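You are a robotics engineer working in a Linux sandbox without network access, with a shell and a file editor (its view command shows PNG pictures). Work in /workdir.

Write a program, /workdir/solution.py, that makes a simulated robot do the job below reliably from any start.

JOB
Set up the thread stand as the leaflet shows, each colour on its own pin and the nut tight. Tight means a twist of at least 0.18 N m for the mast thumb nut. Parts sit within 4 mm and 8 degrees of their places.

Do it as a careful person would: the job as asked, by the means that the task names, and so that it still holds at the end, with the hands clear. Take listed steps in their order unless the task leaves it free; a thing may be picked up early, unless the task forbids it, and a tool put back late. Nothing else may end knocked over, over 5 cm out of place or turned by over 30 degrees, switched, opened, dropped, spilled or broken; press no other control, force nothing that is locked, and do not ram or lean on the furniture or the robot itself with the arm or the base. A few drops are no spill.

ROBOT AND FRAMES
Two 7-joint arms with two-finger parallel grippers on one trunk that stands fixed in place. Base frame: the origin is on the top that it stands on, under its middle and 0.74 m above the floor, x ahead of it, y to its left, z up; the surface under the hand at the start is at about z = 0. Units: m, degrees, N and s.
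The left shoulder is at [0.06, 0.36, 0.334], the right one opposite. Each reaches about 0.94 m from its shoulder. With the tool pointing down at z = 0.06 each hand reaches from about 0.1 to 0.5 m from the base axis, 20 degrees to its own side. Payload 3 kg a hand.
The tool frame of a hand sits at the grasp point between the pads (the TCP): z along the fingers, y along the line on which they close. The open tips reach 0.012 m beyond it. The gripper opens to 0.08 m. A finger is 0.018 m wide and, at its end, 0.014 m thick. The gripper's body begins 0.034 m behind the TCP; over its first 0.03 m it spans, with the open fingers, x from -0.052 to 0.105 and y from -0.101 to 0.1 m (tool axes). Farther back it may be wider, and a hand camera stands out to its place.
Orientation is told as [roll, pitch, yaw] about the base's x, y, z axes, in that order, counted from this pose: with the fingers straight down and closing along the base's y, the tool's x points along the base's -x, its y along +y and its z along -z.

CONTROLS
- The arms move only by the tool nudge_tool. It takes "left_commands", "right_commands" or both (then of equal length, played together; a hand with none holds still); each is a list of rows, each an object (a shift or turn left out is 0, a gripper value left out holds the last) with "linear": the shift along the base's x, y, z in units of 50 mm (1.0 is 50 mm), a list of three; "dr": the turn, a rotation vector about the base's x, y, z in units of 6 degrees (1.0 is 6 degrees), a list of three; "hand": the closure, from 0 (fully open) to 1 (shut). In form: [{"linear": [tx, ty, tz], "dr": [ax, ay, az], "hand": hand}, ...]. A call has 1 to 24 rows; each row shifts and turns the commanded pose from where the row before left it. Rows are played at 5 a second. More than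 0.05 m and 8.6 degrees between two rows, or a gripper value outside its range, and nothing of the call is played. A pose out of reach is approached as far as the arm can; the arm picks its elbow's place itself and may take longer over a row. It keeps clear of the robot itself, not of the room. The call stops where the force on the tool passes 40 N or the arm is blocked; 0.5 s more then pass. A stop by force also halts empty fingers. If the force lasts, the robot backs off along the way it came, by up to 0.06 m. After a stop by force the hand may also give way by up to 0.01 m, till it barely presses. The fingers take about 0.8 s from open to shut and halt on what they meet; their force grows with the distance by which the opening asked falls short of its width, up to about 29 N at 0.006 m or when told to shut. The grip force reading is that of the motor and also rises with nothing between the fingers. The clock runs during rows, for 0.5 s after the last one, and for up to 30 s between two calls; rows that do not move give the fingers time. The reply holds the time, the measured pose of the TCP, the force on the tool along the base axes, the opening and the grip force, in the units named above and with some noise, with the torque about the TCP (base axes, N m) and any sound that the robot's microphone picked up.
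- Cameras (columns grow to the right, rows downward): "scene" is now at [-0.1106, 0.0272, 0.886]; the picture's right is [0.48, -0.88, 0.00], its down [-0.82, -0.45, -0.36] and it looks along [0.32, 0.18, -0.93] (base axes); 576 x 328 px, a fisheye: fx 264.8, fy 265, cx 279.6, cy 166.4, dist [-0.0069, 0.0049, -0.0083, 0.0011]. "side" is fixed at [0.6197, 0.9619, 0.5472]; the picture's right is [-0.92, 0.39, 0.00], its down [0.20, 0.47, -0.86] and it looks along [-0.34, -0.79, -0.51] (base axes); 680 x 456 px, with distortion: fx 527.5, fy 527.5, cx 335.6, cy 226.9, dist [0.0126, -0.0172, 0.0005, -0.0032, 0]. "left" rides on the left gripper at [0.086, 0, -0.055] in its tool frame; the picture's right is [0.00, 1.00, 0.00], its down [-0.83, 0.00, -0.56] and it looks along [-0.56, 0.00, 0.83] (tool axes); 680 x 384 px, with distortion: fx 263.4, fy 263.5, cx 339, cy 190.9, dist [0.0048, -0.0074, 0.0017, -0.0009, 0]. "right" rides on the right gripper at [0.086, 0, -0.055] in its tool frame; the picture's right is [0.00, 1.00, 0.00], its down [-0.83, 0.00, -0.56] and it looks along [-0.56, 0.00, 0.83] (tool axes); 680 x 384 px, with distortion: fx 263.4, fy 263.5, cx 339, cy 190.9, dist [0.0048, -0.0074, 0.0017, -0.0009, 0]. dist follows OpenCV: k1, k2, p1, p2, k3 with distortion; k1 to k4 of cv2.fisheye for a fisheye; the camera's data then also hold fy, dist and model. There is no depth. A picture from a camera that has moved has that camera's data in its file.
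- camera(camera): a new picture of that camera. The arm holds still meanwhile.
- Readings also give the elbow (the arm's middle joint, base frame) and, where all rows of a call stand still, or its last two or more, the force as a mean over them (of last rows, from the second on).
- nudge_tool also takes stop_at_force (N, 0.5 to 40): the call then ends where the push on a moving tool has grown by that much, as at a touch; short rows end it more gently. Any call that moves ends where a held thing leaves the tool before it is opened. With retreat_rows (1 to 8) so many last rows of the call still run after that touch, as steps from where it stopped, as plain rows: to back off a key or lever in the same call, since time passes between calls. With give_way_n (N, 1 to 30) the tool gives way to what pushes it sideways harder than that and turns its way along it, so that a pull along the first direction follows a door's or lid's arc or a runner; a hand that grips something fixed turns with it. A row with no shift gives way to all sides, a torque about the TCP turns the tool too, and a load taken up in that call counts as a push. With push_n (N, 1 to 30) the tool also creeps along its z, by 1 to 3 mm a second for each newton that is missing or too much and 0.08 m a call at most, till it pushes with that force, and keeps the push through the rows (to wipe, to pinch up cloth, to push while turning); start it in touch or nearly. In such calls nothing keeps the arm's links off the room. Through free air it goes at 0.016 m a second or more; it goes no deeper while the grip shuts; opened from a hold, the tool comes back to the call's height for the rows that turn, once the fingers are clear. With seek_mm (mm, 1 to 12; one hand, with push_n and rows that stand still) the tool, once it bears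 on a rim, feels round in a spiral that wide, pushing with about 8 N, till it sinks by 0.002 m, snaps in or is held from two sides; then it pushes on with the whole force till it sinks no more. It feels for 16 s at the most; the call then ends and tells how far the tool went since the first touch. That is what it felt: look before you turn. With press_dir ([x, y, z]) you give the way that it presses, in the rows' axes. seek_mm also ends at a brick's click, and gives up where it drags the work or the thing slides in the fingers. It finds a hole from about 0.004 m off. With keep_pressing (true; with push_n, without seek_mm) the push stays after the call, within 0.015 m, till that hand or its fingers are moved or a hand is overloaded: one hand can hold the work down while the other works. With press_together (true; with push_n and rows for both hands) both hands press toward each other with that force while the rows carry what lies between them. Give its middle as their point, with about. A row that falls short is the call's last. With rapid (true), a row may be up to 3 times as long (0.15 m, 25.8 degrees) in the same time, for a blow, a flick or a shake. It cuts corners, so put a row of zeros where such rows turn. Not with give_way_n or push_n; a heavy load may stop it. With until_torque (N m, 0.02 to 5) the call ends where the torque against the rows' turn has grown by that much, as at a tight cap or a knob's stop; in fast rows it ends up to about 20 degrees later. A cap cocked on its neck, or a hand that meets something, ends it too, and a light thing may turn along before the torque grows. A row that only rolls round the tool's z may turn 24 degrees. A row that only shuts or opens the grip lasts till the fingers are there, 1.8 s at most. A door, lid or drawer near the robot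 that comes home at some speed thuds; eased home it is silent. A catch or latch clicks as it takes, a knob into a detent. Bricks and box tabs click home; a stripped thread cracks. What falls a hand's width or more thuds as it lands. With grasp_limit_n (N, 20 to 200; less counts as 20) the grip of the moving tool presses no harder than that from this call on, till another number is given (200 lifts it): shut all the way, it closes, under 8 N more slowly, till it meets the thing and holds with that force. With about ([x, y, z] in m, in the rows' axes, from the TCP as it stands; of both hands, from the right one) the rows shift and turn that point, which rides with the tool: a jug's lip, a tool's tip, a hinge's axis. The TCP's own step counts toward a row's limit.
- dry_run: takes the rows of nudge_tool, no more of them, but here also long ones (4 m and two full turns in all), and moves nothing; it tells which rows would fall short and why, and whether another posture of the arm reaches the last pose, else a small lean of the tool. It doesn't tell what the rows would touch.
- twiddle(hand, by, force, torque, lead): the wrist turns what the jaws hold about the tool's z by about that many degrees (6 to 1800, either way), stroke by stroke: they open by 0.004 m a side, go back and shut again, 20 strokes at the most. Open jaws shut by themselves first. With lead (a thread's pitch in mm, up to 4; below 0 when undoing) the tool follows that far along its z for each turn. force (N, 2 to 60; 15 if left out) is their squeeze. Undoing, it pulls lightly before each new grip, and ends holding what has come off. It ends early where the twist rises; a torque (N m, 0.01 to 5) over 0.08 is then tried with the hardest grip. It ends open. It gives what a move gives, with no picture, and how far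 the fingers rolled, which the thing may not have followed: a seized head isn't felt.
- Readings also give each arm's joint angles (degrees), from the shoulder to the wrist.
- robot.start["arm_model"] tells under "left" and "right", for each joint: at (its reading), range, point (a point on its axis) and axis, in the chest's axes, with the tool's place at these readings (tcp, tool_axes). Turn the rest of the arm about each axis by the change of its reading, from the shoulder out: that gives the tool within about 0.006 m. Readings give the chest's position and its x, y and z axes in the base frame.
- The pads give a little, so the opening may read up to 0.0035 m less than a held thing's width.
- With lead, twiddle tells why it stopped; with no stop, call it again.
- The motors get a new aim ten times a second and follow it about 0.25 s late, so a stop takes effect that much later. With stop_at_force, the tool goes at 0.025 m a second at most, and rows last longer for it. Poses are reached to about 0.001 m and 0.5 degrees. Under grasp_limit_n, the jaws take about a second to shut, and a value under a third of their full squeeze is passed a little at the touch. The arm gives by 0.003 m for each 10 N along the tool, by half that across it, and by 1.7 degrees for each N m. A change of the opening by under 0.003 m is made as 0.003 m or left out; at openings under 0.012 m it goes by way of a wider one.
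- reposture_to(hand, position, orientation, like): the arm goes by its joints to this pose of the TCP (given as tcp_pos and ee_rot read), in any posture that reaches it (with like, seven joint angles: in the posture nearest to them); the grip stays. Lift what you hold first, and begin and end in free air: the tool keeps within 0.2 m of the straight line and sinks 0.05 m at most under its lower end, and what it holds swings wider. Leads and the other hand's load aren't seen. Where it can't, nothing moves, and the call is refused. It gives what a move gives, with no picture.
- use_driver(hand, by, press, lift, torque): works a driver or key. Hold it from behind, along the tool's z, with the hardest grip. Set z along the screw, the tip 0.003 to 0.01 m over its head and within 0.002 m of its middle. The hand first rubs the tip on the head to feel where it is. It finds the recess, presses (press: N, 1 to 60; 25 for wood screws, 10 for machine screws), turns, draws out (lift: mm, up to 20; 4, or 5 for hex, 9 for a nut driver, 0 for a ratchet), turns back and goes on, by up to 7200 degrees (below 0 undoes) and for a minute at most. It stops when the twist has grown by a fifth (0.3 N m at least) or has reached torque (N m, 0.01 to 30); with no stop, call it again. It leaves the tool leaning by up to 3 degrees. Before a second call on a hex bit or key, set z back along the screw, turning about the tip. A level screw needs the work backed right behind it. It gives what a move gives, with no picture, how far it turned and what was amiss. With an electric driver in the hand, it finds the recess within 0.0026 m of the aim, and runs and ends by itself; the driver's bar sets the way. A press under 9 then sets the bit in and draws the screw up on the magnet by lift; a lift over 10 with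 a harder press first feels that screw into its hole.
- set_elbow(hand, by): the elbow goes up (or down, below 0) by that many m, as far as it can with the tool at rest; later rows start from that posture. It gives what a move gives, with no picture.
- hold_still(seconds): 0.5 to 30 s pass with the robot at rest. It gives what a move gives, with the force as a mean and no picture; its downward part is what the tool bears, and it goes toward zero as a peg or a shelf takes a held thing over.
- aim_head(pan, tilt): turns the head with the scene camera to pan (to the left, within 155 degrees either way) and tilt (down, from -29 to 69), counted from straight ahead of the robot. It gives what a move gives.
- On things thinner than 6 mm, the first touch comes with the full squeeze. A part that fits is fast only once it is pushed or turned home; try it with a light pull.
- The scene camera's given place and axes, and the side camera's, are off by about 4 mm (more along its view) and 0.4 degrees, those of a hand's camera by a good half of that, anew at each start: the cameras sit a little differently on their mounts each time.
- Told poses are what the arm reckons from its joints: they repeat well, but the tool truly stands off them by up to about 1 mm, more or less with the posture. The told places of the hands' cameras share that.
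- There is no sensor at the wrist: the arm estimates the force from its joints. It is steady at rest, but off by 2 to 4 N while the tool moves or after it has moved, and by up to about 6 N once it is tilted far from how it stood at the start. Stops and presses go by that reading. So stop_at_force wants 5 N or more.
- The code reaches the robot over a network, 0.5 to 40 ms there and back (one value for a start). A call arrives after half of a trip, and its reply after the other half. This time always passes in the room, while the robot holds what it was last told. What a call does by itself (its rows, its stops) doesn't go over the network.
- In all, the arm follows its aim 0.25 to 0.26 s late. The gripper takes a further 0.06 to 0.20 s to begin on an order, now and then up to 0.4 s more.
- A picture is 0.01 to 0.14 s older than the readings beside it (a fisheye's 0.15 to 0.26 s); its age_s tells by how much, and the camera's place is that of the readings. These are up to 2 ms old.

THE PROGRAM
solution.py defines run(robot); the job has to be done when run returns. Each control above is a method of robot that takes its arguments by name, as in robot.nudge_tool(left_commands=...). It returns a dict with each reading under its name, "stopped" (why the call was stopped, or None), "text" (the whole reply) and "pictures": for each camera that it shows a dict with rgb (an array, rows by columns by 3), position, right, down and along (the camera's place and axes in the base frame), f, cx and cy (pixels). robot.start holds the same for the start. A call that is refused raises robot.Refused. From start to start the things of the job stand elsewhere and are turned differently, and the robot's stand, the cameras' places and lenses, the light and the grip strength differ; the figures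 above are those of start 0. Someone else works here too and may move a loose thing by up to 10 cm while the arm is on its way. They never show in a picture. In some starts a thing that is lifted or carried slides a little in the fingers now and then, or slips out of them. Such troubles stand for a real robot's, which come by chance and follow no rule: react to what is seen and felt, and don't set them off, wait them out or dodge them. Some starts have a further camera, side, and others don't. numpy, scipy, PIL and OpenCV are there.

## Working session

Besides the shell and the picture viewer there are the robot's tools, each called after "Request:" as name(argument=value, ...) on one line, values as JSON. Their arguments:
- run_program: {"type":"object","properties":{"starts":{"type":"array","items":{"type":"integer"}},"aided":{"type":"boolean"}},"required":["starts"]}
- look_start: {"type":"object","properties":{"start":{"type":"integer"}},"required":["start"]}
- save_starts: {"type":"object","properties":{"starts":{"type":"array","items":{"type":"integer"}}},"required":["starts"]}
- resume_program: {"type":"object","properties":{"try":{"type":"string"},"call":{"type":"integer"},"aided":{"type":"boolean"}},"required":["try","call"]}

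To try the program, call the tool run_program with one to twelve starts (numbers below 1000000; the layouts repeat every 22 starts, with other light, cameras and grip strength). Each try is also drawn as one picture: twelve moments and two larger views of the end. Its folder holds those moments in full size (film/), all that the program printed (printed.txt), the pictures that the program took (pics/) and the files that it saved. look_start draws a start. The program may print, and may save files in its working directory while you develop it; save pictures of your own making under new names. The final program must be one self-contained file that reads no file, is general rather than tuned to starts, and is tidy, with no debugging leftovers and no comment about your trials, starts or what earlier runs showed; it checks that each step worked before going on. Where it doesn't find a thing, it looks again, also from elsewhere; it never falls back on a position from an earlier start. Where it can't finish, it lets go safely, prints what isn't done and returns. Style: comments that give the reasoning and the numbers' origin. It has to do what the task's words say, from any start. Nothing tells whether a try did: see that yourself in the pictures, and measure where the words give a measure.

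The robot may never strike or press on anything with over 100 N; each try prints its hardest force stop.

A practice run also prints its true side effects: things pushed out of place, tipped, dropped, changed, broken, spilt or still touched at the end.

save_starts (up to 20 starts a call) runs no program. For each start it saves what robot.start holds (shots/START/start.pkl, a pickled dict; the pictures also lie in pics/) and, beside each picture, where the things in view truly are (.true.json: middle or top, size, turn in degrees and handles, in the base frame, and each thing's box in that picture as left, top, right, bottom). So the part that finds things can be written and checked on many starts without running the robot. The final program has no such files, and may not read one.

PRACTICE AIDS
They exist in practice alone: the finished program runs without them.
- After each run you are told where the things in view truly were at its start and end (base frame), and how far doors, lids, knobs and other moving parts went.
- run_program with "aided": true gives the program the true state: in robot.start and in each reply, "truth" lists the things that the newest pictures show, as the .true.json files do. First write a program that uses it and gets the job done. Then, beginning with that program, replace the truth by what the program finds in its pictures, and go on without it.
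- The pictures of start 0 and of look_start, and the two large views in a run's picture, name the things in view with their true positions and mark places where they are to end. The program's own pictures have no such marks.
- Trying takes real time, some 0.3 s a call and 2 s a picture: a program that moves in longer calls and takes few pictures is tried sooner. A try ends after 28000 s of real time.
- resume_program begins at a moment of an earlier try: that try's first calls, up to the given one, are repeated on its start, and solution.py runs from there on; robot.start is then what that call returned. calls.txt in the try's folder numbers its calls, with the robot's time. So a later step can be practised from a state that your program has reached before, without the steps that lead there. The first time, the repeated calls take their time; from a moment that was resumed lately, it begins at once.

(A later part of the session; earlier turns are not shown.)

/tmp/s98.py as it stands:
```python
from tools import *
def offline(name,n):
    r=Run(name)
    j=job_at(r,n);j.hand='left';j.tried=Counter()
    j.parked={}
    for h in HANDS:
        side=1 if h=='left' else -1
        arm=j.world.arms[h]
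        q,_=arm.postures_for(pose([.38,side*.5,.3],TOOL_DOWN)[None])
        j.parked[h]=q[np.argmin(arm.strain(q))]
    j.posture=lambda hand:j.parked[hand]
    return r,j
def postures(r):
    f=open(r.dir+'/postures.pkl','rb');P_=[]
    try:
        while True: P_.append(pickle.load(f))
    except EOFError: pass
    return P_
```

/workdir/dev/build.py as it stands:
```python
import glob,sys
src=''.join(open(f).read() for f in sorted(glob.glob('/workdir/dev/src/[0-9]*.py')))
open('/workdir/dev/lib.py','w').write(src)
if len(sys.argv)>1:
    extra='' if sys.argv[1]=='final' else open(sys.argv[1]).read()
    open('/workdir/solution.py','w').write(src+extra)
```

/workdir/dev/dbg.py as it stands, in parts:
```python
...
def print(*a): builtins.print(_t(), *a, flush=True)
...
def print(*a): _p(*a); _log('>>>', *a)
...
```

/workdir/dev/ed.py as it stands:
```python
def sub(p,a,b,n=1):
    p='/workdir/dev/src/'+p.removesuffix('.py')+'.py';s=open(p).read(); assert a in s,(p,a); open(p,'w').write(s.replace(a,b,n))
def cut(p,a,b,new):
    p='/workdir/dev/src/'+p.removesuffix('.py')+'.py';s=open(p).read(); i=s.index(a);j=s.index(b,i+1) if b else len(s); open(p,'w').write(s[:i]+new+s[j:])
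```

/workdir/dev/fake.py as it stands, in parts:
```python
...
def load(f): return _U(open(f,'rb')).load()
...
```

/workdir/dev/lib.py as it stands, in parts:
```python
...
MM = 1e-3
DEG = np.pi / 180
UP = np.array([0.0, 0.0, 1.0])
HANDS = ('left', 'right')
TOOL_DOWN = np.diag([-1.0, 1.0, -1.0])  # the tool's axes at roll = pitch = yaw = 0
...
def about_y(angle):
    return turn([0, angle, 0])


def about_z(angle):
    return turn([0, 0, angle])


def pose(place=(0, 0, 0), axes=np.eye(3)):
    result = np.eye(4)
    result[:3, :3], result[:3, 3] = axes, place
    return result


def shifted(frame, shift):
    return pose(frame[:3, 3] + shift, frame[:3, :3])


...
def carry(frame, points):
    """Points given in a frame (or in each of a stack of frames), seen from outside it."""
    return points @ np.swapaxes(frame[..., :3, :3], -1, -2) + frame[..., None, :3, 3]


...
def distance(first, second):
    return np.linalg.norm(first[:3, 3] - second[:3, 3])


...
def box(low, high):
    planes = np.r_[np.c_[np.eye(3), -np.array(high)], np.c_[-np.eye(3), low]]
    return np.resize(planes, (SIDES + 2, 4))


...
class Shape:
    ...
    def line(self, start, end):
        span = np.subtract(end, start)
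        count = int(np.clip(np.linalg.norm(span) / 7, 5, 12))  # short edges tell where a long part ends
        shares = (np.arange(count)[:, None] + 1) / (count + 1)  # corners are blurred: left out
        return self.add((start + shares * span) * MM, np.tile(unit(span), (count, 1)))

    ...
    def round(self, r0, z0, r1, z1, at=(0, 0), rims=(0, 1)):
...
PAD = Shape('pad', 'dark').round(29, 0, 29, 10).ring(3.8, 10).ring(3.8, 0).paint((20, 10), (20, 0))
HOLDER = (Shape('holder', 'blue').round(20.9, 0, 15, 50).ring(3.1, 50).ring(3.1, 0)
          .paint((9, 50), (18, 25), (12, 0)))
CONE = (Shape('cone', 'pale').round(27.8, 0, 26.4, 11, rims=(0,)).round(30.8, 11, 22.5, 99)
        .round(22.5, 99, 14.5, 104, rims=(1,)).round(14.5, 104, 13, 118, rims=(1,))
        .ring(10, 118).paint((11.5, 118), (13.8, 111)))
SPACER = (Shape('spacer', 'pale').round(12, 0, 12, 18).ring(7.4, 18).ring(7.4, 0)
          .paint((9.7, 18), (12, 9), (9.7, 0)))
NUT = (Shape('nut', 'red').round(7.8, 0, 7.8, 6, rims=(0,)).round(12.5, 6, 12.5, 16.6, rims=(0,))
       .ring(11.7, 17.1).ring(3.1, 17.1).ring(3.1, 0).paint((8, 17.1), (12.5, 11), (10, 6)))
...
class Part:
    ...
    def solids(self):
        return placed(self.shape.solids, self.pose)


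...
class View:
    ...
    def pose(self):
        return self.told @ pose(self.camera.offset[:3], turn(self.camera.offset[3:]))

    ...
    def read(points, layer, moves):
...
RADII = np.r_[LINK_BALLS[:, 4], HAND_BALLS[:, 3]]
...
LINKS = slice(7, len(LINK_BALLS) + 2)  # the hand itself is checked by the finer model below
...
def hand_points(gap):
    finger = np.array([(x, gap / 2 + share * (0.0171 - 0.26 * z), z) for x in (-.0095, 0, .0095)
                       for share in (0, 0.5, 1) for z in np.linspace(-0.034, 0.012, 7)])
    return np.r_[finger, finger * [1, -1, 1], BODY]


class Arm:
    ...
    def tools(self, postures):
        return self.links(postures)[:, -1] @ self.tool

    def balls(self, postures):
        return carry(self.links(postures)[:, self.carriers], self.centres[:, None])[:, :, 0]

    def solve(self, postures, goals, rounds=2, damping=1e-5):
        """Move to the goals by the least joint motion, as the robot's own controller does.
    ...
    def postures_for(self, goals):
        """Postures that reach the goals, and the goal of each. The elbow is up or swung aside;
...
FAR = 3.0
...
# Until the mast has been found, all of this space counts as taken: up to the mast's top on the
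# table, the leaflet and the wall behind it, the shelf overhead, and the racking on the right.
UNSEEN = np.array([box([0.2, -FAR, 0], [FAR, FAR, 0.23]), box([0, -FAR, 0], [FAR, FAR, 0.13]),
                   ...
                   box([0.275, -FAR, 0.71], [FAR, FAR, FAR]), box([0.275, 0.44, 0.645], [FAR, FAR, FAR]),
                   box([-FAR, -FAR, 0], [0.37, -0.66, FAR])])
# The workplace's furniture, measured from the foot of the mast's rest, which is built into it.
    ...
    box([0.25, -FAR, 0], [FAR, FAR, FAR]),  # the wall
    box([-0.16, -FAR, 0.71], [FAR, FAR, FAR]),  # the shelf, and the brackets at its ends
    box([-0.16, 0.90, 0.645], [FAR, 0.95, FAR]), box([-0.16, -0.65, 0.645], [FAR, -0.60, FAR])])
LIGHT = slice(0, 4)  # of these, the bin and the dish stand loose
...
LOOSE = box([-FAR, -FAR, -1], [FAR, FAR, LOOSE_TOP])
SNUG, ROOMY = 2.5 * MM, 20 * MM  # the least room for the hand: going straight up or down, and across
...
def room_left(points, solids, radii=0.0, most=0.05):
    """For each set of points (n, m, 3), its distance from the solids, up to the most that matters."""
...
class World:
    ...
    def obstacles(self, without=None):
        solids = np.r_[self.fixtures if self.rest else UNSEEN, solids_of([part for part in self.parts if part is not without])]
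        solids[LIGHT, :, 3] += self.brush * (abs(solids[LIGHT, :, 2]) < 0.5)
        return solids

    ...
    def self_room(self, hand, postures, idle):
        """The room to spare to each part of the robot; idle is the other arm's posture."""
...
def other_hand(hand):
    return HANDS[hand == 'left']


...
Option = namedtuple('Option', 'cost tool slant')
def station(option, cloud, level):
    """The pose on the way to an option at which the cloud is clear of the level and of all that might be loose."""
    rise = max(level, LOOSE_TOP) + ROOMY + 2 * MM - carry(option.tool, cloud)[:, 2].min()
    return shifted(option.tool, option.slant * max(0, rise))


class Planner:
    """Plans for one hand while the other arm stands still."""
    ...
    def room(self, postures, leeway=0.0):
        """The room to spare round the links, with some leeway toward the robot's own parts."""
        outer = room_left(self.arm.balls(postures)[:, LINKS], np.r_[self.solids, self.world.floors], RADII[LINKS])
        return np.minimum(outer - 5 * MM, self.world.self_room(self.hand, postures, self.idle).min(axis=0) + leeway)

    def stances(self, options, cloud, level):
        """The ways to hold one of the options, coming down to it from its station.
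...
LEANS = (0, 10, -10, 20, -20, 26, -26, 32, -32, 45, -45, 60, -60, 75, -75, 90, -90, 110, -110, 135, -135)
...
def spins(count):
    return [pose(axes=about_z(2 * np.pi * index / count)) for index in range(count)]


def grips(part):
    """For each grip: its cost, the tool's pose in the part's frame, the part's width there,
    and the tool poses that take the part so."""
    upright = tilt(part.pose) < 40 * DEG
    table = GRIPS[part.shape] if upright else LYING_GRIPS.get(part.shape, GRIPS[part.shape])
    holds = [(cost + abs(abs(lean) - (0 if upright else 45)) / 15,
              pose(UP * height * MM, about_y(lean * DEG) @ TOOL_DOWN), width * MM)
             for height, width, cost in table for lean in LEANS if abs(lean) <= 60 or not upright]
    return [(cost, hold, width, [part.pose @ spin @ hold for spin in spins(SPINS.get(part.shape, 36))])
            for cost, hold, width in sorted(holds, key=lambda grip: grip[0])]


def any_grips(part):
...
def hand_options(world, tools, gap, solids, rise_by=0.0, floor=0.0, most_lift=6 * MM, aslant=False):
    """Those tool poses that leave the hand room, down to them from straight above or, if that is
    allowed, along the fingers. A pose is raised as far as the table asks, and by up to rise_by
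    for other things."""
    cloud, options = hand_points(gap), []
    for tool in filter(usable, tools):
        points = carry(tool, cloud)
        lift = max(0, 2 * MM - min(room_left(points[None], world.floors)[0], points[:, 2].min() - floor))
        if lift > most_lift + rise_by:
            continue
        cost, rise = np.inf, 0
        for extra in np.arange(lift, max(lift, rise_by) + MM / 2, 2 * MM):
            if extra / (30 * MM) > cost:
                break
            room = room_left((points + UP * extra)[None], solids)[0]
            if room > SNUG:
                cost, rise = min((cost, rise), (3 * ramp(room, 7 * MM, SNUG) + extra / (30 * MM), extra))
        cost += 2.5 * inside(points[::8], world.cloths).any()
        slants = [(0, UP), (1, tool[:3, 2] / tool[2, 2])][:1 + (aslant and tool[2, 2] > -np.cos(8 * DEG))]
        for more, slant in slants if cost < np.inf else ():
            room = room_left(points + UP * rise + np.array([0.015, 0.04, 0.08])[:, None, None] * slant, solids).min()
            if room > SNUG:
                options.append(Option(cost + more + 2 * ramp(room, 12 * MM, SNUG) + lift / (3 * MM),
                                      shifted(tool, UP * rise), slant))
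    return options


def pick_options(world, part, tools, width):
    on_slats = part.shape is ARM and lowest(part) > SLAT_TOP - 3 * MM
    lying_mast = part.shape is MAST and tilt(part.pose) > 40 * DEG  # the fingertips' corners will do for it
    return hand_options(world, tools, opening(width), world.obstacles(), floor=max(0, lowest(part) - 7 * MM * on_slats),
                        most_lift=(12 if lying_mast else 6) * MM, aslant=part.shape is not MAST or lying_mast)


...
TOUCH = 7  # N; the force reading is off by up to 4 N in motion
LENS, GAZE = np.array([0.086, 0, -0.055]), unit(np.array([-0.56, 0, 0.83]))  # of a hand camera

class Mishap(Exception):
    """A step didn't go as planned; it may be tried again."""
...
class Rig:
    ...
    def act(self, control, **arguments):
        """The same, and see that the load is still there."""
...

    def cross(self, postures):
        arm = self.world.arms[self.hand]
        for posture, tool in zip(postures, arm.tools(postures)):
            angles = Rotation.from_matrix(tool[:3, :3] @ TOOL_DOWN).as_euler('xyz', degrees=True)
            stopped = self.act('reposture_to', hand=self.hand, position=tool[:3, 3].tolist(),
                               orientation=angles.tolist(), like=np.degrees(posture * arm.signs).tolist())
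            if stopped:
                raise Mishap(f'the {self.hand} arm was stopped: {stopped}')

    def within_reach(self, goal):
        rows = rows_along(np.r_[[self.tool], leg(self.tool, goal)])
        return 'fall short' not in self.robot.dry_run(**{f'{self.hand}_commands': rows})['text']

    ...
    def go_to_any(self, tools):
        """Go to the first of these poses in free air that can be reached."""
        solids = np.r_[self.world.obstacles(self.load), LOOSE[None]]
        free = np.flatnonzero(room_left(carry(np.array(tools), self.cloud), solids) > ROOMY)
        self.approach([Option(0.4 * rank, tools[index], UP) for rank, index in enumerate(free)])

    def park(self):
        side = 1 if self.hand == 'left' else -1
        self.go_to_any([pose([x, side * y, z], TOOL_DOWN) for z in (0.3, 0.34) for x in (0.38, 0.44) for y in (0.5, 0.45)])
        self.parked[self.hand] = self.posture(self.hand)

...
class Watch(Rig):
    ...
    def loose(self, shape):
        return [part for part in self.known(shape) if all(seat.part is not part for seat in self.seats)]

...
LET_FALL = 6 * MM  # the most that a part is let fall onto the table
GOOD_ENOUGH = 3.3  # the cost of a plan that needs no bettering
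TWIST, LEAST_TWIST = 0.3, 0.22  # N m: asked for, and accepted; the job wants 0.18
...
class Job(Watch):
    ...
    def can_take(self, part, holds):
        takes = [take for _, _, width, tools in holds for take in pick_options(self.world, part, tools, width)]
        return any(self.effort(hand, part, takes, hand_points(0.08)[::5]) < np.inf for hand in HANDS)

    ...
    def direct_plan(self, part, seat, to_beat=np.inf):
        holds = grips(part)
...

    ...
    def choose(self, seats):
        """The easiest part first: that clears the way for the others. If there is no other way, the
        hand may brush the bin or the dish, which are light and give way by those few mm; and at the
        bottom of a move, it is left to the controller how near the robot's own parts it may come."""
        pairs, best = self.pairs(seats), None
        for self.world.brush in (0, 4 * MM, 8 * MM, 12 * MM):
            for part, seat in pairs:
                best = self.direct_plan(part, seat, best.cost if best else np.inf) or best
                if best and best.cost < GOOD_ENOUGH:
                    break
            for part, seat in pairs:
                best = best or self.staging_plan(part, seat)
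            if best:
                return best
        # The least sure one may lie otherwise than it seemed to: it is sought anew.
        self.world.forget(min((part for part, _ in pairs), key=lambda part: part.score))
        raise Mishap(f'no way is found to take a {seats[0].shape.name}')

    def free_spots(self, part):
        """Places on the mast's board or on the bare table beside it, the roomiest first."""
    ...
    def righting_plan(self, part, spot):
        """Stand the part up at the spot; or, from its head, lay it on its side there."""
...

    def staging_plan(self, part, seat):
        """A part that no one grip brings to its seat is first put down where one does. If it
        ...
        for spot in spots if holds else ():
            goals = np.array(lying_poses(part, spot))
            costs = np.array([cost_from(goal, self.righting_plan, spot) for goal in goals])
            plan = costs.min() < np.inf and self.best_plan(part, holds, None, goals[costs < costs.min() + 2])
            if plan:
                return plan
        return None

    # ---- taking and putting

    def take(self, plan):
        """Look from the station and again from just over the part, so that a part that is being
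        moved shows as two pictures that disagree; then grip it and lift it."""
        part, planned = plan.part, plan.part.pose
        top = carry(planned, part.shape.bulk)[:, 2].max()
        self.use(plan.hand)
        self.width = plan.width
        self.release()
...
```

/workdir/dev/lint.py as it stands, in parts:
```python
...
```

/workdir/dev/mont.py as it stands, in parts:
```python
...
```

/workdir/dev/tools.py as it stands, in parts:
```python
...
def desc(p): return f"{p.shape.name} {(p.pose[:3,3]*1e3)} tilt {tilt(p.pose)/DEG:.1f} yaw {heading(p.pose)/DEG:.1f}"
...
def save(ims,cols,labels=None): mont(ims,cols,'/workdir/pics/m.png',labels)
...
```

```bash
cd /workdir/dev; export OMP_NUM_THREADS=1; cat > /tmp/a.py <<'EOF'
exec(open('/tmp/s98.py').read())
r,j=offline('032_start106',43);w=j.world
p=j.loose(PAD)[0];seat=[s for s in j.seats if not s.part][0]
eul=lambda T:Rotation.from_matrix(T[:3,:3]@TOOL_DOWN).as_euler('xyz',degrees=True).round()
t=time.time();j.direct_plan(p,seat);print(time.time()-t);t=time.time();j.staging_plan(p,seat);print(time.time()-t)
w.parts=[x for x in w.parts if not(x.shape is HOLDER and abs(x.pose[0,3]-.33)<.01)]
for l,y in ((-32,180),(-26,180),(-32,190),(-32,170)):
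    tool=p.pose@pose(axes=about_z(y*DEG))@pose(UP*.014,about_y(l*DEG)@TOOL_DOWN)
    pts=carry(tool,hand_points(.069))
    print(l,y,'room',room_left(pts[None],w.obstacles())*1e3,room_left(pts[None],w.floors)*1e3,[(desc(x),(room_left(pts[None],x.solids())*1e3)) for x in w.parts if room_left(pts[None],x.solids())<.01])
    for o in pick_options(w,p,[tool],.058):
        top=station(o,hand_points(.069),0)
        for h in HANDS:
            pl=Planner(w,h,j.parked[other_hand(h)],p);q,_=pl.arm.postures_for(o.tool[None])
            if not len(q): print('  ',h,'no posture');continue
            q=q[[pl.room(q).argmax()]];s=''
            for sh in (0,.25,.5,.75,1):
                q,ok=pl.arm.solve(q,o.tool+sh*(top-o.tool),rounds=3);s+=f' {ok[0]} {(w.self_room(h,q,pl.idle)[:,0]*1e3).round()} {pl.room(q)[0]*1e3:.0f};'
            print('  ',h,o.slant,s,np.degrees(q[0]).round())
EOF
PYTHONPATH=$PYTHONPATH:. python3 /tmp/a.py
```

```text
4.25986909866333
2.922591209411621
-32 180 room [3.9] [-1.1] [('pad [ 184.  -384.     8.1] tilt 0.0 yaw 0.1', array([6.1])), ('nut [ 258.6 -378.8    8. ] tilt 0.0 yaw 0.1', array([3.9]))]
   left [0. 0. 1.]  True [349.   3.  19.   7.] 3; True [349.  -9.   1.  11.] -9; True [349. -18. -17.  15.] -18; True [348. -22. -34.  20.] -34; True [348. -22. -41.  24.] -41; [-49.  66. -47.  58.  11.  75. 100.]
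   right no posture
   left [0.6 0.  1. ]  True [349.   3.  19.   7.] 3; True [349.   8. -11.  32.] -11; True [348.  18. -37.  52.] -37; True [345.  33. -65.  52.] -65; False [329.  51. -65.  52.] -65; [-60.  80. -37.  19.   6.  96. 109.]
   right no posture
-26 180 room [6.1] [-0.9] [('pad [ 184.  -384.     8.1] tilt 0.0 yaw 0.1', array([6.1])), ('nut [ 258.6 -378.8    8. ] tilt 0.0 yaw 0.1', array([10.]))]
   left [0. 0. 1.]  True [350. -13.  26.   5.] -13; True [350. -26.  12.   9.] -26; True [349. -35.  -8.  14.] -35; True [349. -39. -20.  18.] -39; True [349. -38. -21.  23.] -38; [-50.  63. -44.  61.  13.  72.  99.]
   right [0. 0. 1.]  True [ 25. 460. 495.   5.] -6; True [ 12. 463. 499.   9.] 3; False [  9. 467. 503.  14.] 9; False [ 24. 472. 497.  31.] 12; False [ 43. 479. 461.  52.] 29; [-47.   2.  43. 158. 164. -33.  -2.]
   left [0.5 0.  1. ]  True [350. -13.  26.   5.] -13; True [350. -13.   0.  26.] -13; True [350.  -7. -31.  47.] -31; True [349.   4. -58.  52.] -58; True [348.  20. -68.  52.] -68; [-52.  69. -42.  46.  14.  81. 104.]
   right [0.5 0.  1. ]  True [ 25. 460. 495.   5.] -6; False [ 28. 464. 499.  26.] -2; False [ 47. 467. 503.  52.] -19; False [ 79. 470. 507.  52.] -9; False [106. 475. 501.  52.] 18; [-43.  12.  42. 146. 164. -33.   7.]
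-32 190 room [2.7] [-1.1] [('pad [ 184.  -384.     8.1] tilt 0.0 yaw 0.1', array([5.6])), ('nut [ 258.6 -378.8    8. ] tilt 0.0 yaw 0.1', array([4.6])), ('spacer [ 295.7 -329.2    8. ] tilt 0.0 yaw -0.0', array([2.7]))]
   left [0. 0. 1.]  True [343.   0.  34.  -1.] -1; True [342. -13.  18.   3.] -13; True [341. -23.  -4.   8.] -23; True [341. -28. -19.  12.] -28; True [340. -28. -24.  16.] -28; [-50.  58. -37.  68.  -1.  64.  97.]
   right no posture
   left [0.6 0.1 1. ]  True [343.   0.  34.  -1.] -1; True [343.   4.  11.  24.] 4; True [343.  14. -17.  50.] -17; True [343.  30. -35.  52.] -35; True [343.  50. -36.  52.] -36; [-47.  61. -36.  60.  -0.  72. 102.]
   right no posture
-32 170 room [5.6] [-1.1] [('pad [ 184.  -384.     8.1] tilt 0.0 yaw 0.1', array([5.6])), ('nut [ 258.6 -378.8    8. ] tilt 0.0 yaw 0.1', array([6.]))]
   left [0. 0. 1.]  False [344.  -2.  12.  13.] -2; True [343. -17. -11.  16.] -17; True [345. -24. -24.  21.] -24; True [345. -28. -43.  25.] -43; True [345. -26. -50.  32.] -50; [-57.  70. -40.  43.   8.  87. 111.]
   right no posture
   left [ 0.6 -0.1  1. ]  False [344.  -2.  12.  13.] -2; False [341.  -0. -20.  36.] -20; False [315. -12.  -9.  11.] -12; False [341.  20. -70.  52.] -70; False [315.  32. -69.  52.] -69; [-65.  86. -32.   6.   6. 106. 117.]
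   right no posture
```

```bash
cd /workdir/dev; export OMP_NUM_THREADS=1; cat > /tmp/a.py <<'EOF'
exec(open('/tmp/s98.py').read())
r,j=offline('032_start106',43);w=j.world
p=j.loose(PAD)[0];seat=[s for s in j.seats if not s.part][0]
eul=lambda T:Rotation.from_matrix(T[:3,:3]@TOOL_DOWN).as_euler('xyz',degrees=True).round()
for rem in (0,1):
  if rem: w.parts=[x for x in w.parts if x.shape is not NUT]
  for off in (0,6,12):
    for l in (32,38,45,52,-20,-26,-32):
        hold=pose(np.array([np.sign(l)*off,0,14])*MM,about_y(l*DEG)@TOOL_DOWN)
        o=pick_options(w,p,[p.pose@s@hold for s in spins(36)],.058)
        for h in HANDS:
            pl=Planner(w,h,j.parked[other_hand(h)],p)
            st=pl.stances(o,hand_points(.069)[::5],0)
            if st:
                k=o[st[0][1]];q,_=pl.arm.solve(st[0][2][None],k.tool,rounds=12)
                print(rem,off,l,h,len(st),round(st[0][0],1),eul(k.tool),k.slant,k.tool[:3,3]*1e3,np.degrees(q[0]).round(),(w.self_room(h,q,pl.idle)[:,0]*1e3).round())
EOF
PYTHONPATH=$PYTHONPATH:. python3 /tmp/a.py
```

```text
(no output)
```

```bash
cd /workdir/dev; export OMP_NUM_THREADS=1; cat > /tmp/a.py <<'EOF'
exec(open('/tmp/s98.py').read())
r,j=offline('032_start106',43);w=j.world
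p=j.loose(PAD)[0]
w.parts=[p]
h='right';pl=Planner(w,h,j.parked[other_hand(h)],p)
for off,l,y in ((12,45,0),(12,45,-30),(12,38,0),(12,52,0)):
    hold=pose(np.array([np.sign(l)*off,0,14])*MM,about_y(l*DEG)@TOOL_DOWN)
    tool=p.pose@pose(axes=about_z(y*DEG))@hold
    pts=carry(tool,hand_points(.069))
    print(off,l,y,'floor',room_left(pts[None],w.floors)*1e3)
    for o in pick_options(w,p,[tool],.058):
        top=station(o,hand_points(.069),0)
        q,_=pl.arm.postures_for(o.tool[None])
        if not len(q): print('  ',h,'no posture');continue
        q=q[[pl.room(q).argmax()]];s=''
        for sh in (0,.25,.5,.75,1):
            q,ok=pl.arm.solve(q,o.tool+sh*(top-o.tool),rounds=3);s+=f' {ok[0]} q4 {np.degrees(q[0,3]):.0f} {(w.self_room(h,q,pl.idle)[[0,3],0]*1e3).round()} {pl.room(q)[0]*1e3:.0f};'
        print('  ',h,o.slant,s,top[:3,3]*1e3)
EOF
PYTHONPATH=$PYTHONPATH:. python3 /tmp/a.py
```

```text
12 45 0 floor [-1.1]
   right [0. 0. 1.]  True q4 169 [12.  9.] 9; True q4 171 [ 8. 13.] 8; False q4 172 [12. 17.] 12; False q4 172 [ 8. 33.] 8; False q4 172 [10. 37.] 10; [ 196.  -384.   163.2]
   right [1. 0. 1.]  True q4 169 [12.  9.] 9; True q4 165 [41. 47.] 21; True q4 160 [79. 52.] 37; True q4 154 [111.  52.] 24; True q4 147 [146.  52.] 14; [ 333.8 -383.8  163.2]
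12 45 -30 floor [-1.1]
   right [0. 0. 1.]  True q4 169 [12.  9.] -13; False q4 171 [ 8. 14.] 8; False q4 173 [13. 18.] 13; False q4 173 [13. 27.] 13; False q4 172 [15. 31.] 15; [ 194.4 -390.   163.2]
12 38 0 floor [-1.2]
   right no posture
   right no posture
12 52 0 floor [-2.]
   right [0. 0. 1.]  True q4 162 [24. 21.] 7; True q4 165 [20. 25.] 10; True q4 167 [ 8. 30.] 8; True q4 168 [ 5. 34.] 5; True q4 167 [ 2. 38.] 2; [ 196.  -384.   164.1]
```

```bash
cd /workdir/dev; export OMP_NUM_THREADS=1; python3 - <<'EOF'
from ed import *
sub('7_grips','''        slants = [(0, UP), (1, tool[:3, 2] / tool[2, 2])][:1 + (aslant and tool[2, 2] > -np.cos(8 * DEG))]
        for more, slant in slants if cost < np.inf else ():
''','''        shares = (0, 0.4, 1) if aslant and tool[2, 2] > -np.cos(8 * DEG) else (0,)
        for share in shares if cost < np.inf else ():
            slant = UP + share * (tool[:3, 2] / tool[2, 2] - UP)
''')
sub('7_grips','Option(cost + more +','Option(cost + share +')
EOF
python3 build.py; cat > /tmp/a.py <<'EOF'
exec(open('/tmp/s98.py').read())
r,j=offline('032_start106',43);w=j.world
p=j.loose(PAD)[0];seat=[s for s in j.seats if not s.part][0]
eul=lambda T:Rotation.from_matrix(T[:3,:3]@TOOL_DOWN).as_euler('xyz',degrees=True).round()
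for rem in (0,1):
  if rem: w.parts=[x for x in w.parts if x.shape is not NUT]
  for off in (6,12):
    for l in (38,45,52,-20,-26,-32):
        hold=pose(np.array([np.sign(l)*off,0,14])*MM,about_y(l*DEG)@TOOL_DOWN)
        o=pick_options(w,p,[p.pose@s@hold for s in spins(72)],.058)
        for h in HANDS:
            pl=Planner(w,h,j.parked[other_hand(h)],p)
            st=pl.stances(o,hand_points(.069)[::5],0)
            if st:
                k=o[st[0][1]];q,_=pl.arm.solve(st[0][2][None],k.tool,rounds=12)
                print(rem,off,l,h,len(st),round(st[0][0],1),eul(k.tool),k.slant,k.tool[:3,3]*1e3,np.degrees(q[0]).round(),(w.self_room(h,q,pl.idle)[:,0]*1e3).round(),sorted({eul(o[s[1]].tool)[2] for s in st}))
EOF
PYTHONPATH=$PYTHONPATH:. python3 /tmp/a.py
```

```text
1 12 52 right 3 6.7 [-0. 52. 25.] [0. 0. 1.] [ 194.8 -378.9   26.1] [  5.  18.   1. 165. -20.  49.   2.] [ 23. 457. 455.   1.] [np.float64(25.0)]
```

```bash
cd /workdir/dev; export OMP_NUM_THREADS=1; cat > /tmp/a.py <<'EOF'
exec(open('/tmp/s98.py').read())
r,j=offline('032_start106',43);w=j.world
p=j.loose(PAD)[0]
h='right';pl=Planner(w,h,j.parked[other_hand(h)],p)
things=[(x.shape.name+str(round(x.pose[0,3]*1e3)),x.solids()) for x in w.parts if x is not p]+[(f'fix{i}',s[None]) for i,s in enumerate(w.fixtures)]
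for off,l in ((12,45),(12,52)):
  for y in (-40,-30,-20,-10,0,10,20,30,40):
    hold=pose(np.array([np.sign(l)*off,0,17])*MM,about_y(l*DEG)@TOOL_DOWN)
    tool=p.pose@pose(axes=about_z(y*DEG))@hold
    pts=carry(tool,hand_points(.069))
    q,_=pl.arm.postures_for(tool[None])
    if not len(q): print(l,y,'no posture');continue
    q=q[[pl.room(q).argmax()]];b=pl.arm.balls(q)[:,LINKS]
    print(l,y,np.degrees(q[0,3]).round(),(w.self_room(h,q,pl.idle)[[0,3],0]*1e3).round(),'hand',[(n,round(room_left(pts[None],s)[0]*1e3)) for n,s in things if room_left(pts[None],s)<.008],'links',[(n,round(room_left(b,s,RADII[LINKS])[0]*1e3)) for n,s in things if room_left(b,s,RADII[LINKS])<.012])
EOF
PYTHONPATH=$PYTHONPATH:. python3 /tmp/a.py
```

```text
45 -40 169.0 [13.  6.] hand [('spacer296', 8), ('fix3', 5)] links [('fix0', -2), ('fix1', -8), ('fix2', -8)]
45 -30 169.0 [12.  9.] hand [('nut259', 8), ('spacer296', 8), ('fix3', 5)] links [('fix0', -8), ('fix1', -8), ('fix2', -8)]
45 -20 169.0 [12.  9.] hand [('nut259', -1), ('fix3', 5)] links [('fix0', -8), ('fix1', -2), ('fix2', -8)]
45 -10 168.0 [12.  9.] hand [('nut259', -3), ('fix3', 5)] links [('fix0', -4), ('fix2', -1)]
45 0 166.0 [4. 9.] hand [('nut259', -3), ('fix3', 8)] links [('mast432', 9)]
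45 10 168.0 [13.  9.] hand [('nut259', -3), ('fix1', -2), ('fix2', -4)] links [('mast432', 12)]
45 20 170.0 [13.  4.] hand [('nut259', -3), ('fix0', 4), ('fix2', -2)] links []
45 30 170.0 [13. -4.] hand [('nut259', 2)] links []
45 40 170.0 [-12. -13.] hand [] links []
52 -40 165.0 [23.  6.] hand [('nut259', 4), ('spacer296', 3), ('fix3', 0)] links [('holder332', 10), ('fix0', -10), ('fix1', -21), ('fix2', -21)]
52 -30 164.0 [24. 15.] hand [('nut259', 4), ('spacer296', 5), ('fix3', 0)] links [('holder332', 7), ('fix0', -21), ('fix1', -21), ('fix2', -21)]
52 -20 164.0 [24. 21.] hand [('nut259', -4), ('fix3', 0)] links [('holder332', 3), ('fix0', -21), ('fix1', -6), ('fix2', -21)]
52 -10 164.0 [24. 21.] hand [('nut259', -5), ('fix3', 0)] links [('holder332', 3), ('fix0', -6), ('fix1', 11), ('fix2', -6)]
52 0 161.0 [24. 21.] hand [('nut259', -5), ('fix1', 7), ('fix2', 6), ('fix3', 8)] links [('mast432', -11), ('holder332', 3), ('fix0', 12)]
52 10 161.0 [23. 13.] hand [('nut259', -5), ('spacer296', 7), ('fix1', -2), ('fix2', -10)] links [('mast432', -8), ('holder332', 3)]
52 20 162.0 [17.  4.] hand [('nut259', -5), ('spacer296', 7), ('fix0', 0), ('fix2', -2)] links [('mast432', 2), ('holder332', 8)]
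52 30 166.0 [23. -4.] hand [('nut259', -1), ('spacer296', 7)] links []
52 40 167.0 [ 22. -12.] hand [('holder332', 2), ('nut259', 4), ('spacer296', 7)] links []
```

```bash
cd /workdir/dev; export OMP_NUM_THREADS=1; cat > /tmp/a.py <<'EOF'
from tools import *
import json
d='/workdir/runs/034_start18/'
def ray(p,u,v):
    u,v=679-u,383-v
    return np.array(p['position']),np.array(p['right'])*(u-p['cx'])/p['f']+np.array(p['down'])*(v-p['cy'])/p['f']+np.array(p['along'])
p=pickle.load(open(d+'up_0.4_-40.pkl','rb'));o,r=ray(p,1080-680,723-384);x=o+r*(-o[2]/r[2]);print('wall foot',x*1e3)
p=pickle.load(open(d+'up_0.4_-100.pkl','rb'))
for u,v in ((340,435-384),(400,435-384),(246,457-384)):
    o,r=ray(p,u,v);print((o+r*((x[0]-o[0])/r[0]))*1e3)
def proj(j,pts):
    R=np.array([j['right'],j['down'],j['along']]);c=(pts-np.array(j['position']))@R.T
    K=np.array([[j['f'],0,j['cx']],[0,j.get('fy',j['f']),j['cy']],[0,0,1]])
    c=c[c[:,2]>.02]
    if len(c)==0: return np.zeros((0,2))
    if 'fish' in j.get('model',''): return cv2.fisheye.projectPoints(c[None].copy(),np.zeros(3),np.zeros(3),K,np.array(j['dist']))[0][0]
    return cv2.projectPoints(c,np.zeros(3),np.zeros(3),K,np.array(j['dist']))[0][:,0]
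ims=[];labs=[]
for s in range(40):
    st=pickle.load(open(f'/workdir/shots/{s}/start.pkl','rb'))
    m=None
    for f in glob.glob(f'/workdir/shots/{s}/pics/*.true.json'):
        dd=json.load(open(f))
        for t in (dd if isinstance(dd,list) else dd.get('things',dd)):
            if 'mast' in t['name']: m=np.array(t['centre'])*[1,1,0]
    if m is None: continue
    p=st['pictures']['scene'];im=p['rgb'][...,::-1].copy()
    ys=np.arange(-.5,.85,.02);uv=proj(p,m+np.array([(-.15,y,.7) for y in ys]))
    if len(uv)<len(ys): continue
    ok=(uv[:,1]>14)&(uv[:,0]>40)&(uv[:,0]<530)
    if ok.sum()<3: continue
    y0=ys[ok][uv[ok,1].argmax()]
    # unwrap: rows = height of the edge, columns = y
    zs=np.arange(.80,.60,-.001);yy=y0+np.arange(-.08,.08,.001)
    g=proj(p,m+np.array([(-.15,y,z) for z in zs for y in yy])).reshape(len(zs),len(yy),2).astype(np.float32)
    u=cv2.remap(im,g[...,0],g[...,1],cv2.INTER_LINEAR)
    for z in (.72,.70,.68): cv2.line(u,(0,int((.8-z)*1e3)),(25,int((.8-z)*1e3)),(0,0,255),1)
    ims.append(u[:200,:160]);labs.append(f'{s} {m[0]:.2f} {m[1]:.2f}')
save(ims,8,labs)
EOF
PYTHONPATH=$PYTHONPATH:. python3 /tmp/a.py
```

```text
wall foot [697.  303.1   0. ]
[697.  397.9 719.7]
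[697.  294.4 719.9]
[697.  549.2 659.7]
```

View /workdir/pics/m.png

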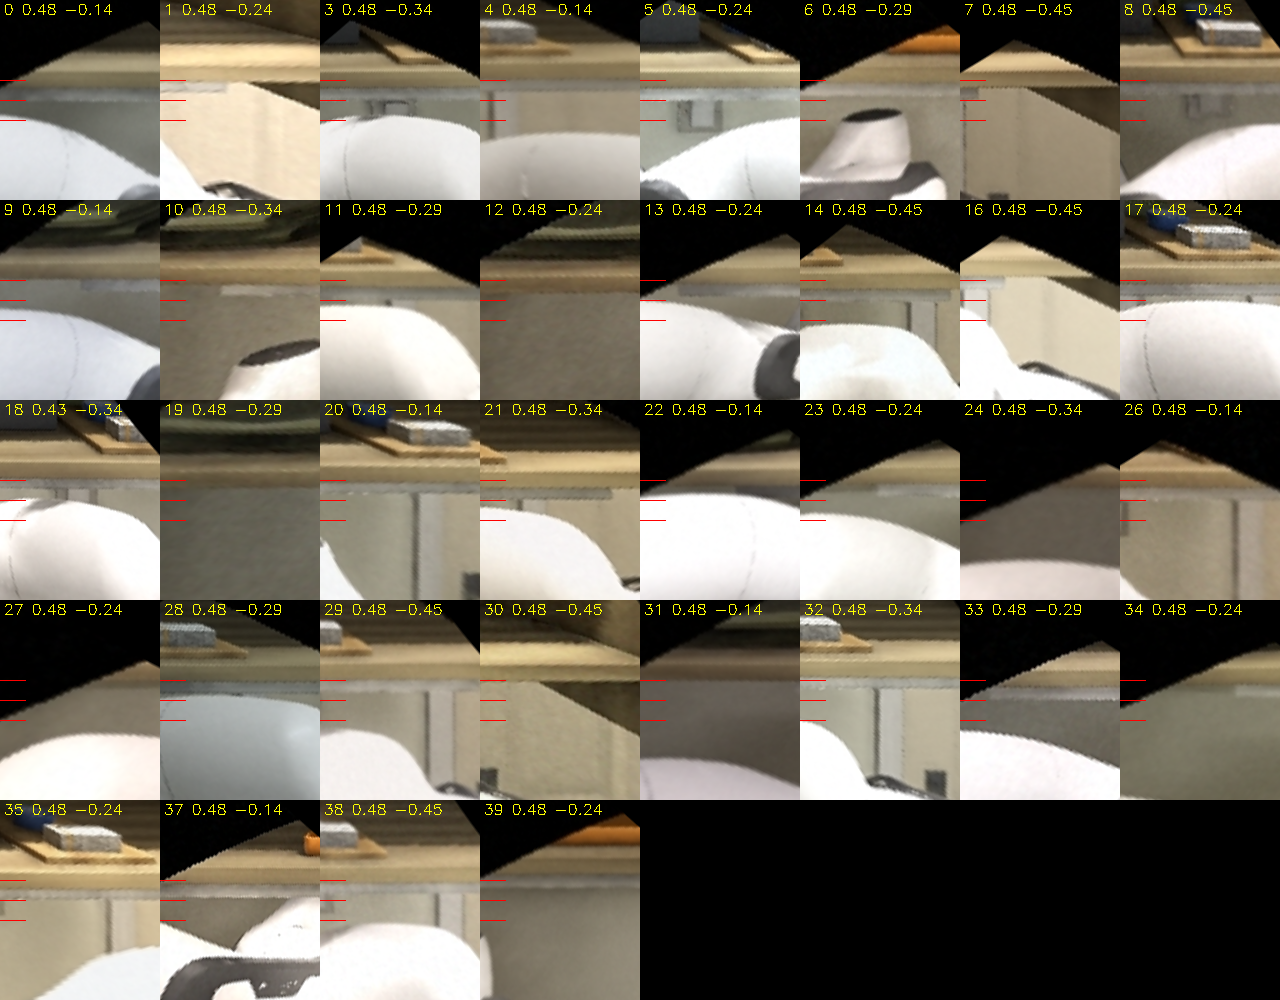

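```bash
cd /workdir/dev; export OMP_NUM_THREADS=1; cat >> /tmp/a.py <<'EOF'
ims=[];labs=[]
for s in (10,18,35,5):
    st=pickle.load(open(f'/workdir/shots/{s}/start.pkl','rb'))
    for f in glob.glob(f'/workdir/shots/{s}/pics/*.true.json'):
        dd=json.load(open(f))
        for t in (dd if isinstance(dd,list) else dd.get('things',dd)):
            if 'mast' in t['name']: m=np.array(t['centre'])*[1,1,0]
    p=st['pictures']['scene'];im=p['rgb'][...,::-1].copy()
    zs=np.arange(.74,.63,-.001);yy=np.arange(1,-.3,-.001)
    g=proj(p,m+np.array([(-.12,y,z) for z in zs for y in yy])).reshape(len(zs),len(yy),2).astype(np.float32)
    u=cv2.remap(im,g[...,0],g[...,1],cv2.INTER_LINEAR)
    for y in range(10,-3,-1): cv2.putText(u,f'|{y/10}',(1000-100*y,100),0,.4,(0,0,255))
    ims.append(u);labs.append(str(s))
save(ims,1,labs)
EOF
PYTHONPATH=$PYTHONPATH:. python3 /tmp/a.py >/dev/null
```

```text
(no output)
```

View /workdir/pics/m.png

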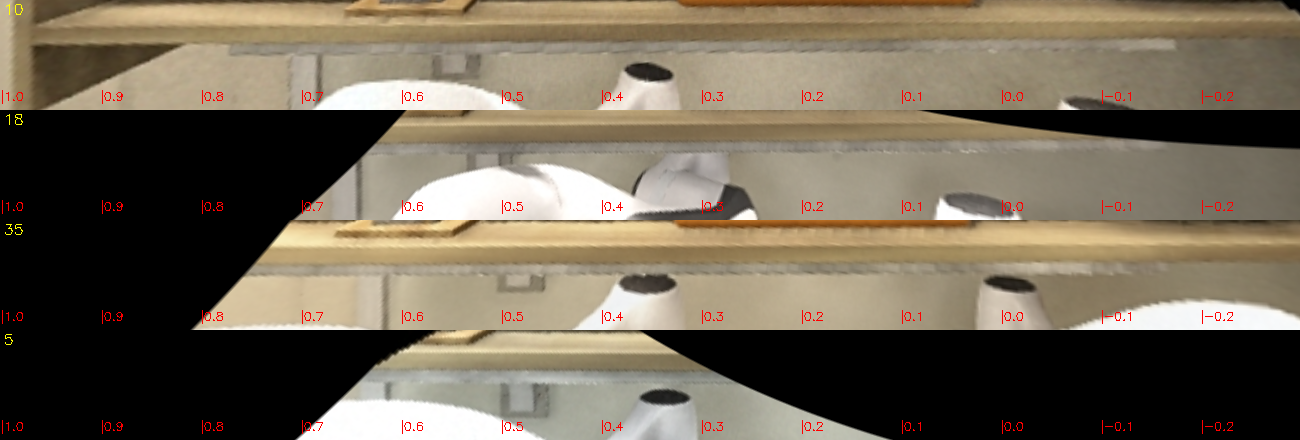

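```bash
cd /workdir/dev; export OMP_NUM_THREADS=1; cp -r src /tmp/src_before9; python3 - <<'EOF'
from ed import *
sub('6_room','''# table, the leaflet and the wall behind it, the shelf overhead, and the racking on the right.''','''# table, the leaflet and the wall behind it, the shelf and lamp overhead, and the racking on the right.''')
sub('6_room','''                   box([-FAR, -FAR, 0], [0.37, -0.66, FAR])])''','''                   box([0.3, -FAR, 0.672], [FAR, FAR, FAR]), box([-FAR, -FAR, 0], [0.37, -0.66, FAR])])''')
sub('6_room','''    box([-0.16, -FAR, 0.71], [FAR, FAR, FAR]),  # the shelf, and the brackets at its ends
''','''    box([-0.13, -0.18, 0.672], [-0.04, 0.79, FAR]),  # the lamp under the shelf
    box([-0.16, -FAR, 0.71], [FAR, FAR, FAR]),  # the shelf, and the brackets at its ends
''')
cut('8_rig','    def cross(self','    def within_reach','''    def go_by_joints(self, posture):
        arm = self.world.arms[self.hand]
        tool = arm.tools(posture[None])[0]
        angles = Rotation.from_matrix(tool[:3, :3] @ TOOL_DOWN).as_euler('xyz', degrees=True)
        return self.act('reposture_to', hand=self.hand, position=tool[:3, 3].tolist(),
                        orientation=angles.tolist(), like=np.degrees(posture * arm.signs).tolist())

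    def cross(self, postures):
        """Go through the postures; if the arm is stopped, it draws back to the last one."""
        for posture in postures:
            before, stopped = self.posture(self.hand), self.go_by_joints(posture)
            if stopped:
                self.go_by_joints(before)
                raise Mishap(f'the {self.hand} arm was stopped: {stopped}')

''')
sub('8_rig','''        self.go_to_any([pose([x, side * y, z], TOOL_DOWN) for z in (0.3, 0.34) for x in (0.38, 0.44) for y in (0.5, 0.45)])''',
'''        self.go_to_any([pose([x, side * y, z], TOOL_DOWN) for x, y in BERTHS for z in (0.28, 0.32)])''')
sub('8_rig','''LENS, GAZE =''','''BERTHS = [(0.46, 0.64), (0.44, 0.56), (0.38, 0.5), (0.44, 0.45)]  # for the idle hand: as far out as there is room
LENS, GAZE =''')
sub('7_grips','''              pose(UP * height * MM, about_y(lean * DEG) @ TOOL_DOWN), width * MM)
             for height, width, cost in table for lean in LEANS if abs(lean) <= 60 or not upright]
''','''              pose(UP * height * MM, about_y(lean * DEG) @ TOOL_DOWN), width * MM)
             for height, width, cost in table for lean in LEANS if abs(lean) <= 60 or not upright]
    if part.shape is PAD and upright:  # it is soft enough to be held short of its middle, which spares the arm some reach
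        holds += [(cost + 3, shifted(hold, [-np.sign(hold[0, 2]) * 12 * MM, 0, 0]), width)
                  for cost, hold, width in holds if abs(hold[0, 2]) > 0.4]
''')
sub('9b_job','''                best = best or self.staging_plan(part, seat)
''','''                best = best or self.staging_plan(part, seat)
            for part, _ in pairs:
                best = best or self.clearing_plan(part)
''')
sub('9b_job','''    # ---- taking and putting
''','''    def clearing_plan(self, part):
        """A loose neighbour that keeps the hand from the part is moved away first."""
        others = [other for shape in (NUT, SPACER, HOLDER, PAD, CONE) for other in self.loose(shape) if other is not part]
        for other in (other for other in others if distance(other.pose, part.pose) < HAND_SPAN):
            self.world.parts.remove(other)
            frees_it = self.can_take(part, grips(part))
            self.world.parts.append(other)
            for spot in self.free_spots(other) if frees_it else ():
                plan = np.linalg.norm(spot - part.middle) > HAND_SPAN and self.righting_plan(other, spot)
                if plan:
                    return plan
        return None

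    # ---- taking and putting
''')
sub('9b_job','''GOOD_ENOUGH =''','''HAND_SPAN = 0.17  # a part further off than this is in no hand's way
GOOD_ENOUGH =''')
EOF
python3 build.py; python3 lint.py lib.py; python3 - <<'EOF'
s=open('/tmp/s98.py').read()
s=s.replace("pose([.38,side*.5,.3],TOOL_DOWN)","pose([.46,side*.64,.28],TOOL_DOWN)")
s+='''
eul=lambda T:Rotation.from_matrix(T[:3,:3]@TOOL_DOWN).as_euler('xyz',degrees=True).round()
def show(j,pl):
    if not pl: return None
    P=Planner(j.world,pl.hand,j.parked[other_hand(pl.hand)],pl.part);st=P.stances(pl.takes,hand_points(.069)[::5],0)
    out=[pl.hand,desc(pl.part),round(pl.cost,1),pl.seat.name if pl.seat else np.array(pl.goals[0])[:3,3]*1e3,'brush',j.world.brush]
    for s in st[:3]:
        k=pl.takes[s[1]];q,_=P.arm.solve(s[2][None],k.tool,rounds=12)
        out+=['\\n    ',eul(k.tool),k.slant,k.tool[:3,3]*1e3,np.degrees(q[0]).round(),(j.world.self_room(pl.hand,q,P.idle)[:,0]*1e3).round()]
    return ' '.join(map(str,out))
'''
open('/tmp/s98.py','w').write(s)
EOF
cat > /tmp/a.py <<'EOF'
exec(open('/tmp/s98.py').read())
r,j=offline('032_start106',43);w=j.world
print([Planner(w,h,j.parked[other_hand(h)]).room(j.parked[h][None]) for h in HANDS])
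for _ in range(3):
    t=time.time();pl=j.choose([s for s in j.steps[0] if not s.part]);print(show(j,pl),time.time()-t)
    if pl.seat: break
    pl.part.pose=np.array(pl.goals[0])
EOF
PYTHONPATH=$PYTHONPATH:. python3 /tmp/a.py
```

```text
unused: ['heading']
attrs never set: set() | methods never called: []
[array([-0.]), array([0.])]
left pad [ 184.  -384.     8.1] tilt 0.0 yaw 0.1 13.7 pad for khaki brush 0.004 
     [-0. 32. 30.] [0.2 0.1 1. ] [ 194.4 -378.    25.3] [-49.  66. -35.  78.  -0.  38. -94.] [334.  11. 200.  -6.] 
     [-0. 32. 20.] [0.2 0.1 1. ] [ 195.2 -379.9   25.3] [-50.  69. -35.  71.   0.  47. -86.] [339.  10. 177.  -8.] 
     [-0. 32. 30.] [0.5 0.3 1. ] [ 194.4 -378.    25.3] [-49.  66. -35.  78.   0.  38. -94.] [335.  11. 200.  -6.] 29.23312520980835
```

```bash
cd /workdir/dev; export OMP_NUM_THREADS=1; cat >> /tmp/s98.py <<'EOF'
def repark(j):
    for h in HANDS:
        side=1 if h=='left' else -1
        tools=[pose([x,side*y,z],TOOL_DOWN) for x,y in BERTHS for z in (.28,.32)];cloud=hand_points(.08)
        free=np.flatnonzero(room_left(carry(np.array(tools),cloud),np.r_[j.world.obstacles(),LOOSE[None]])>ROOMY)
        o=[Option(.4*k,tools[i],UP) for k,i in enumerate(free)]
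        st=Planner(j.world,h,j.parked[other_hand(h)]).stances(o,cloud,0);j.parked[h]=st[0][2]
        print('park',h,o[st[0][1]].tool[:3,3]*1e3,np.degrees(st[0][2]).round())
EOF
cat > /tmp/a.py <<'EOF'
exec(open('/tmp/s98.py').read())
r,j=offline('032_start106',43);w=j.world;repark(j)
p=j.loose(PAD)[0]
for o in [x for x in w.parts if x is not p and distance(x.pose,p.pose)<.17]:
    w.parts.remove(o);t=time.time();print(desc(o),j.can_take(p,grips(p)),time.time()-t)
    for cost,hold,width,tools in grips(p):
        op=pick_options(w,p,tools,width)
        for h in HANDS:
            pl=Planner(w,h,j.parked[other_hand(h)],p);st=pl.stances(op,hand_points(.069)[::5],0)
            if st:
                k=op[st[0][1]];q,_=pl.arm.solve(st[0][2][None],k.tool,rounds=12)
                print('   ',h,len(st),round(st[0][0],1),eul(k.tool),k.slant,k.tool[:3,3]*1e3,np.degrees(q[0]).round(),(w.self_room(h,q,pl.idle)[:,0]*1e3).round())
    w.parts.append(o)
EOF
PYTHONPATH=$PYTHONPATH:. python3 /tmp/a.py
```

```text
park left [440. 560. 280.] [-29. -29.  55. 144.  28.  57.   6.]
park right [ 460. -640.  280.] [  3.  -8. -38. 134.  -6.  52. -30.]
holder [ 331.6 -398.1    8. ] tilt 0.1 yaw 0.7 False 3.5965993404388428
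nut [ 258.6 -378.8    8. ] tilt 0.0 yaw 0.1 False 3.506760597229004
spacer [ 295.7 -329.2    8. ] tilt 0.0 yaw -0.0 False 3.726630926132202
```

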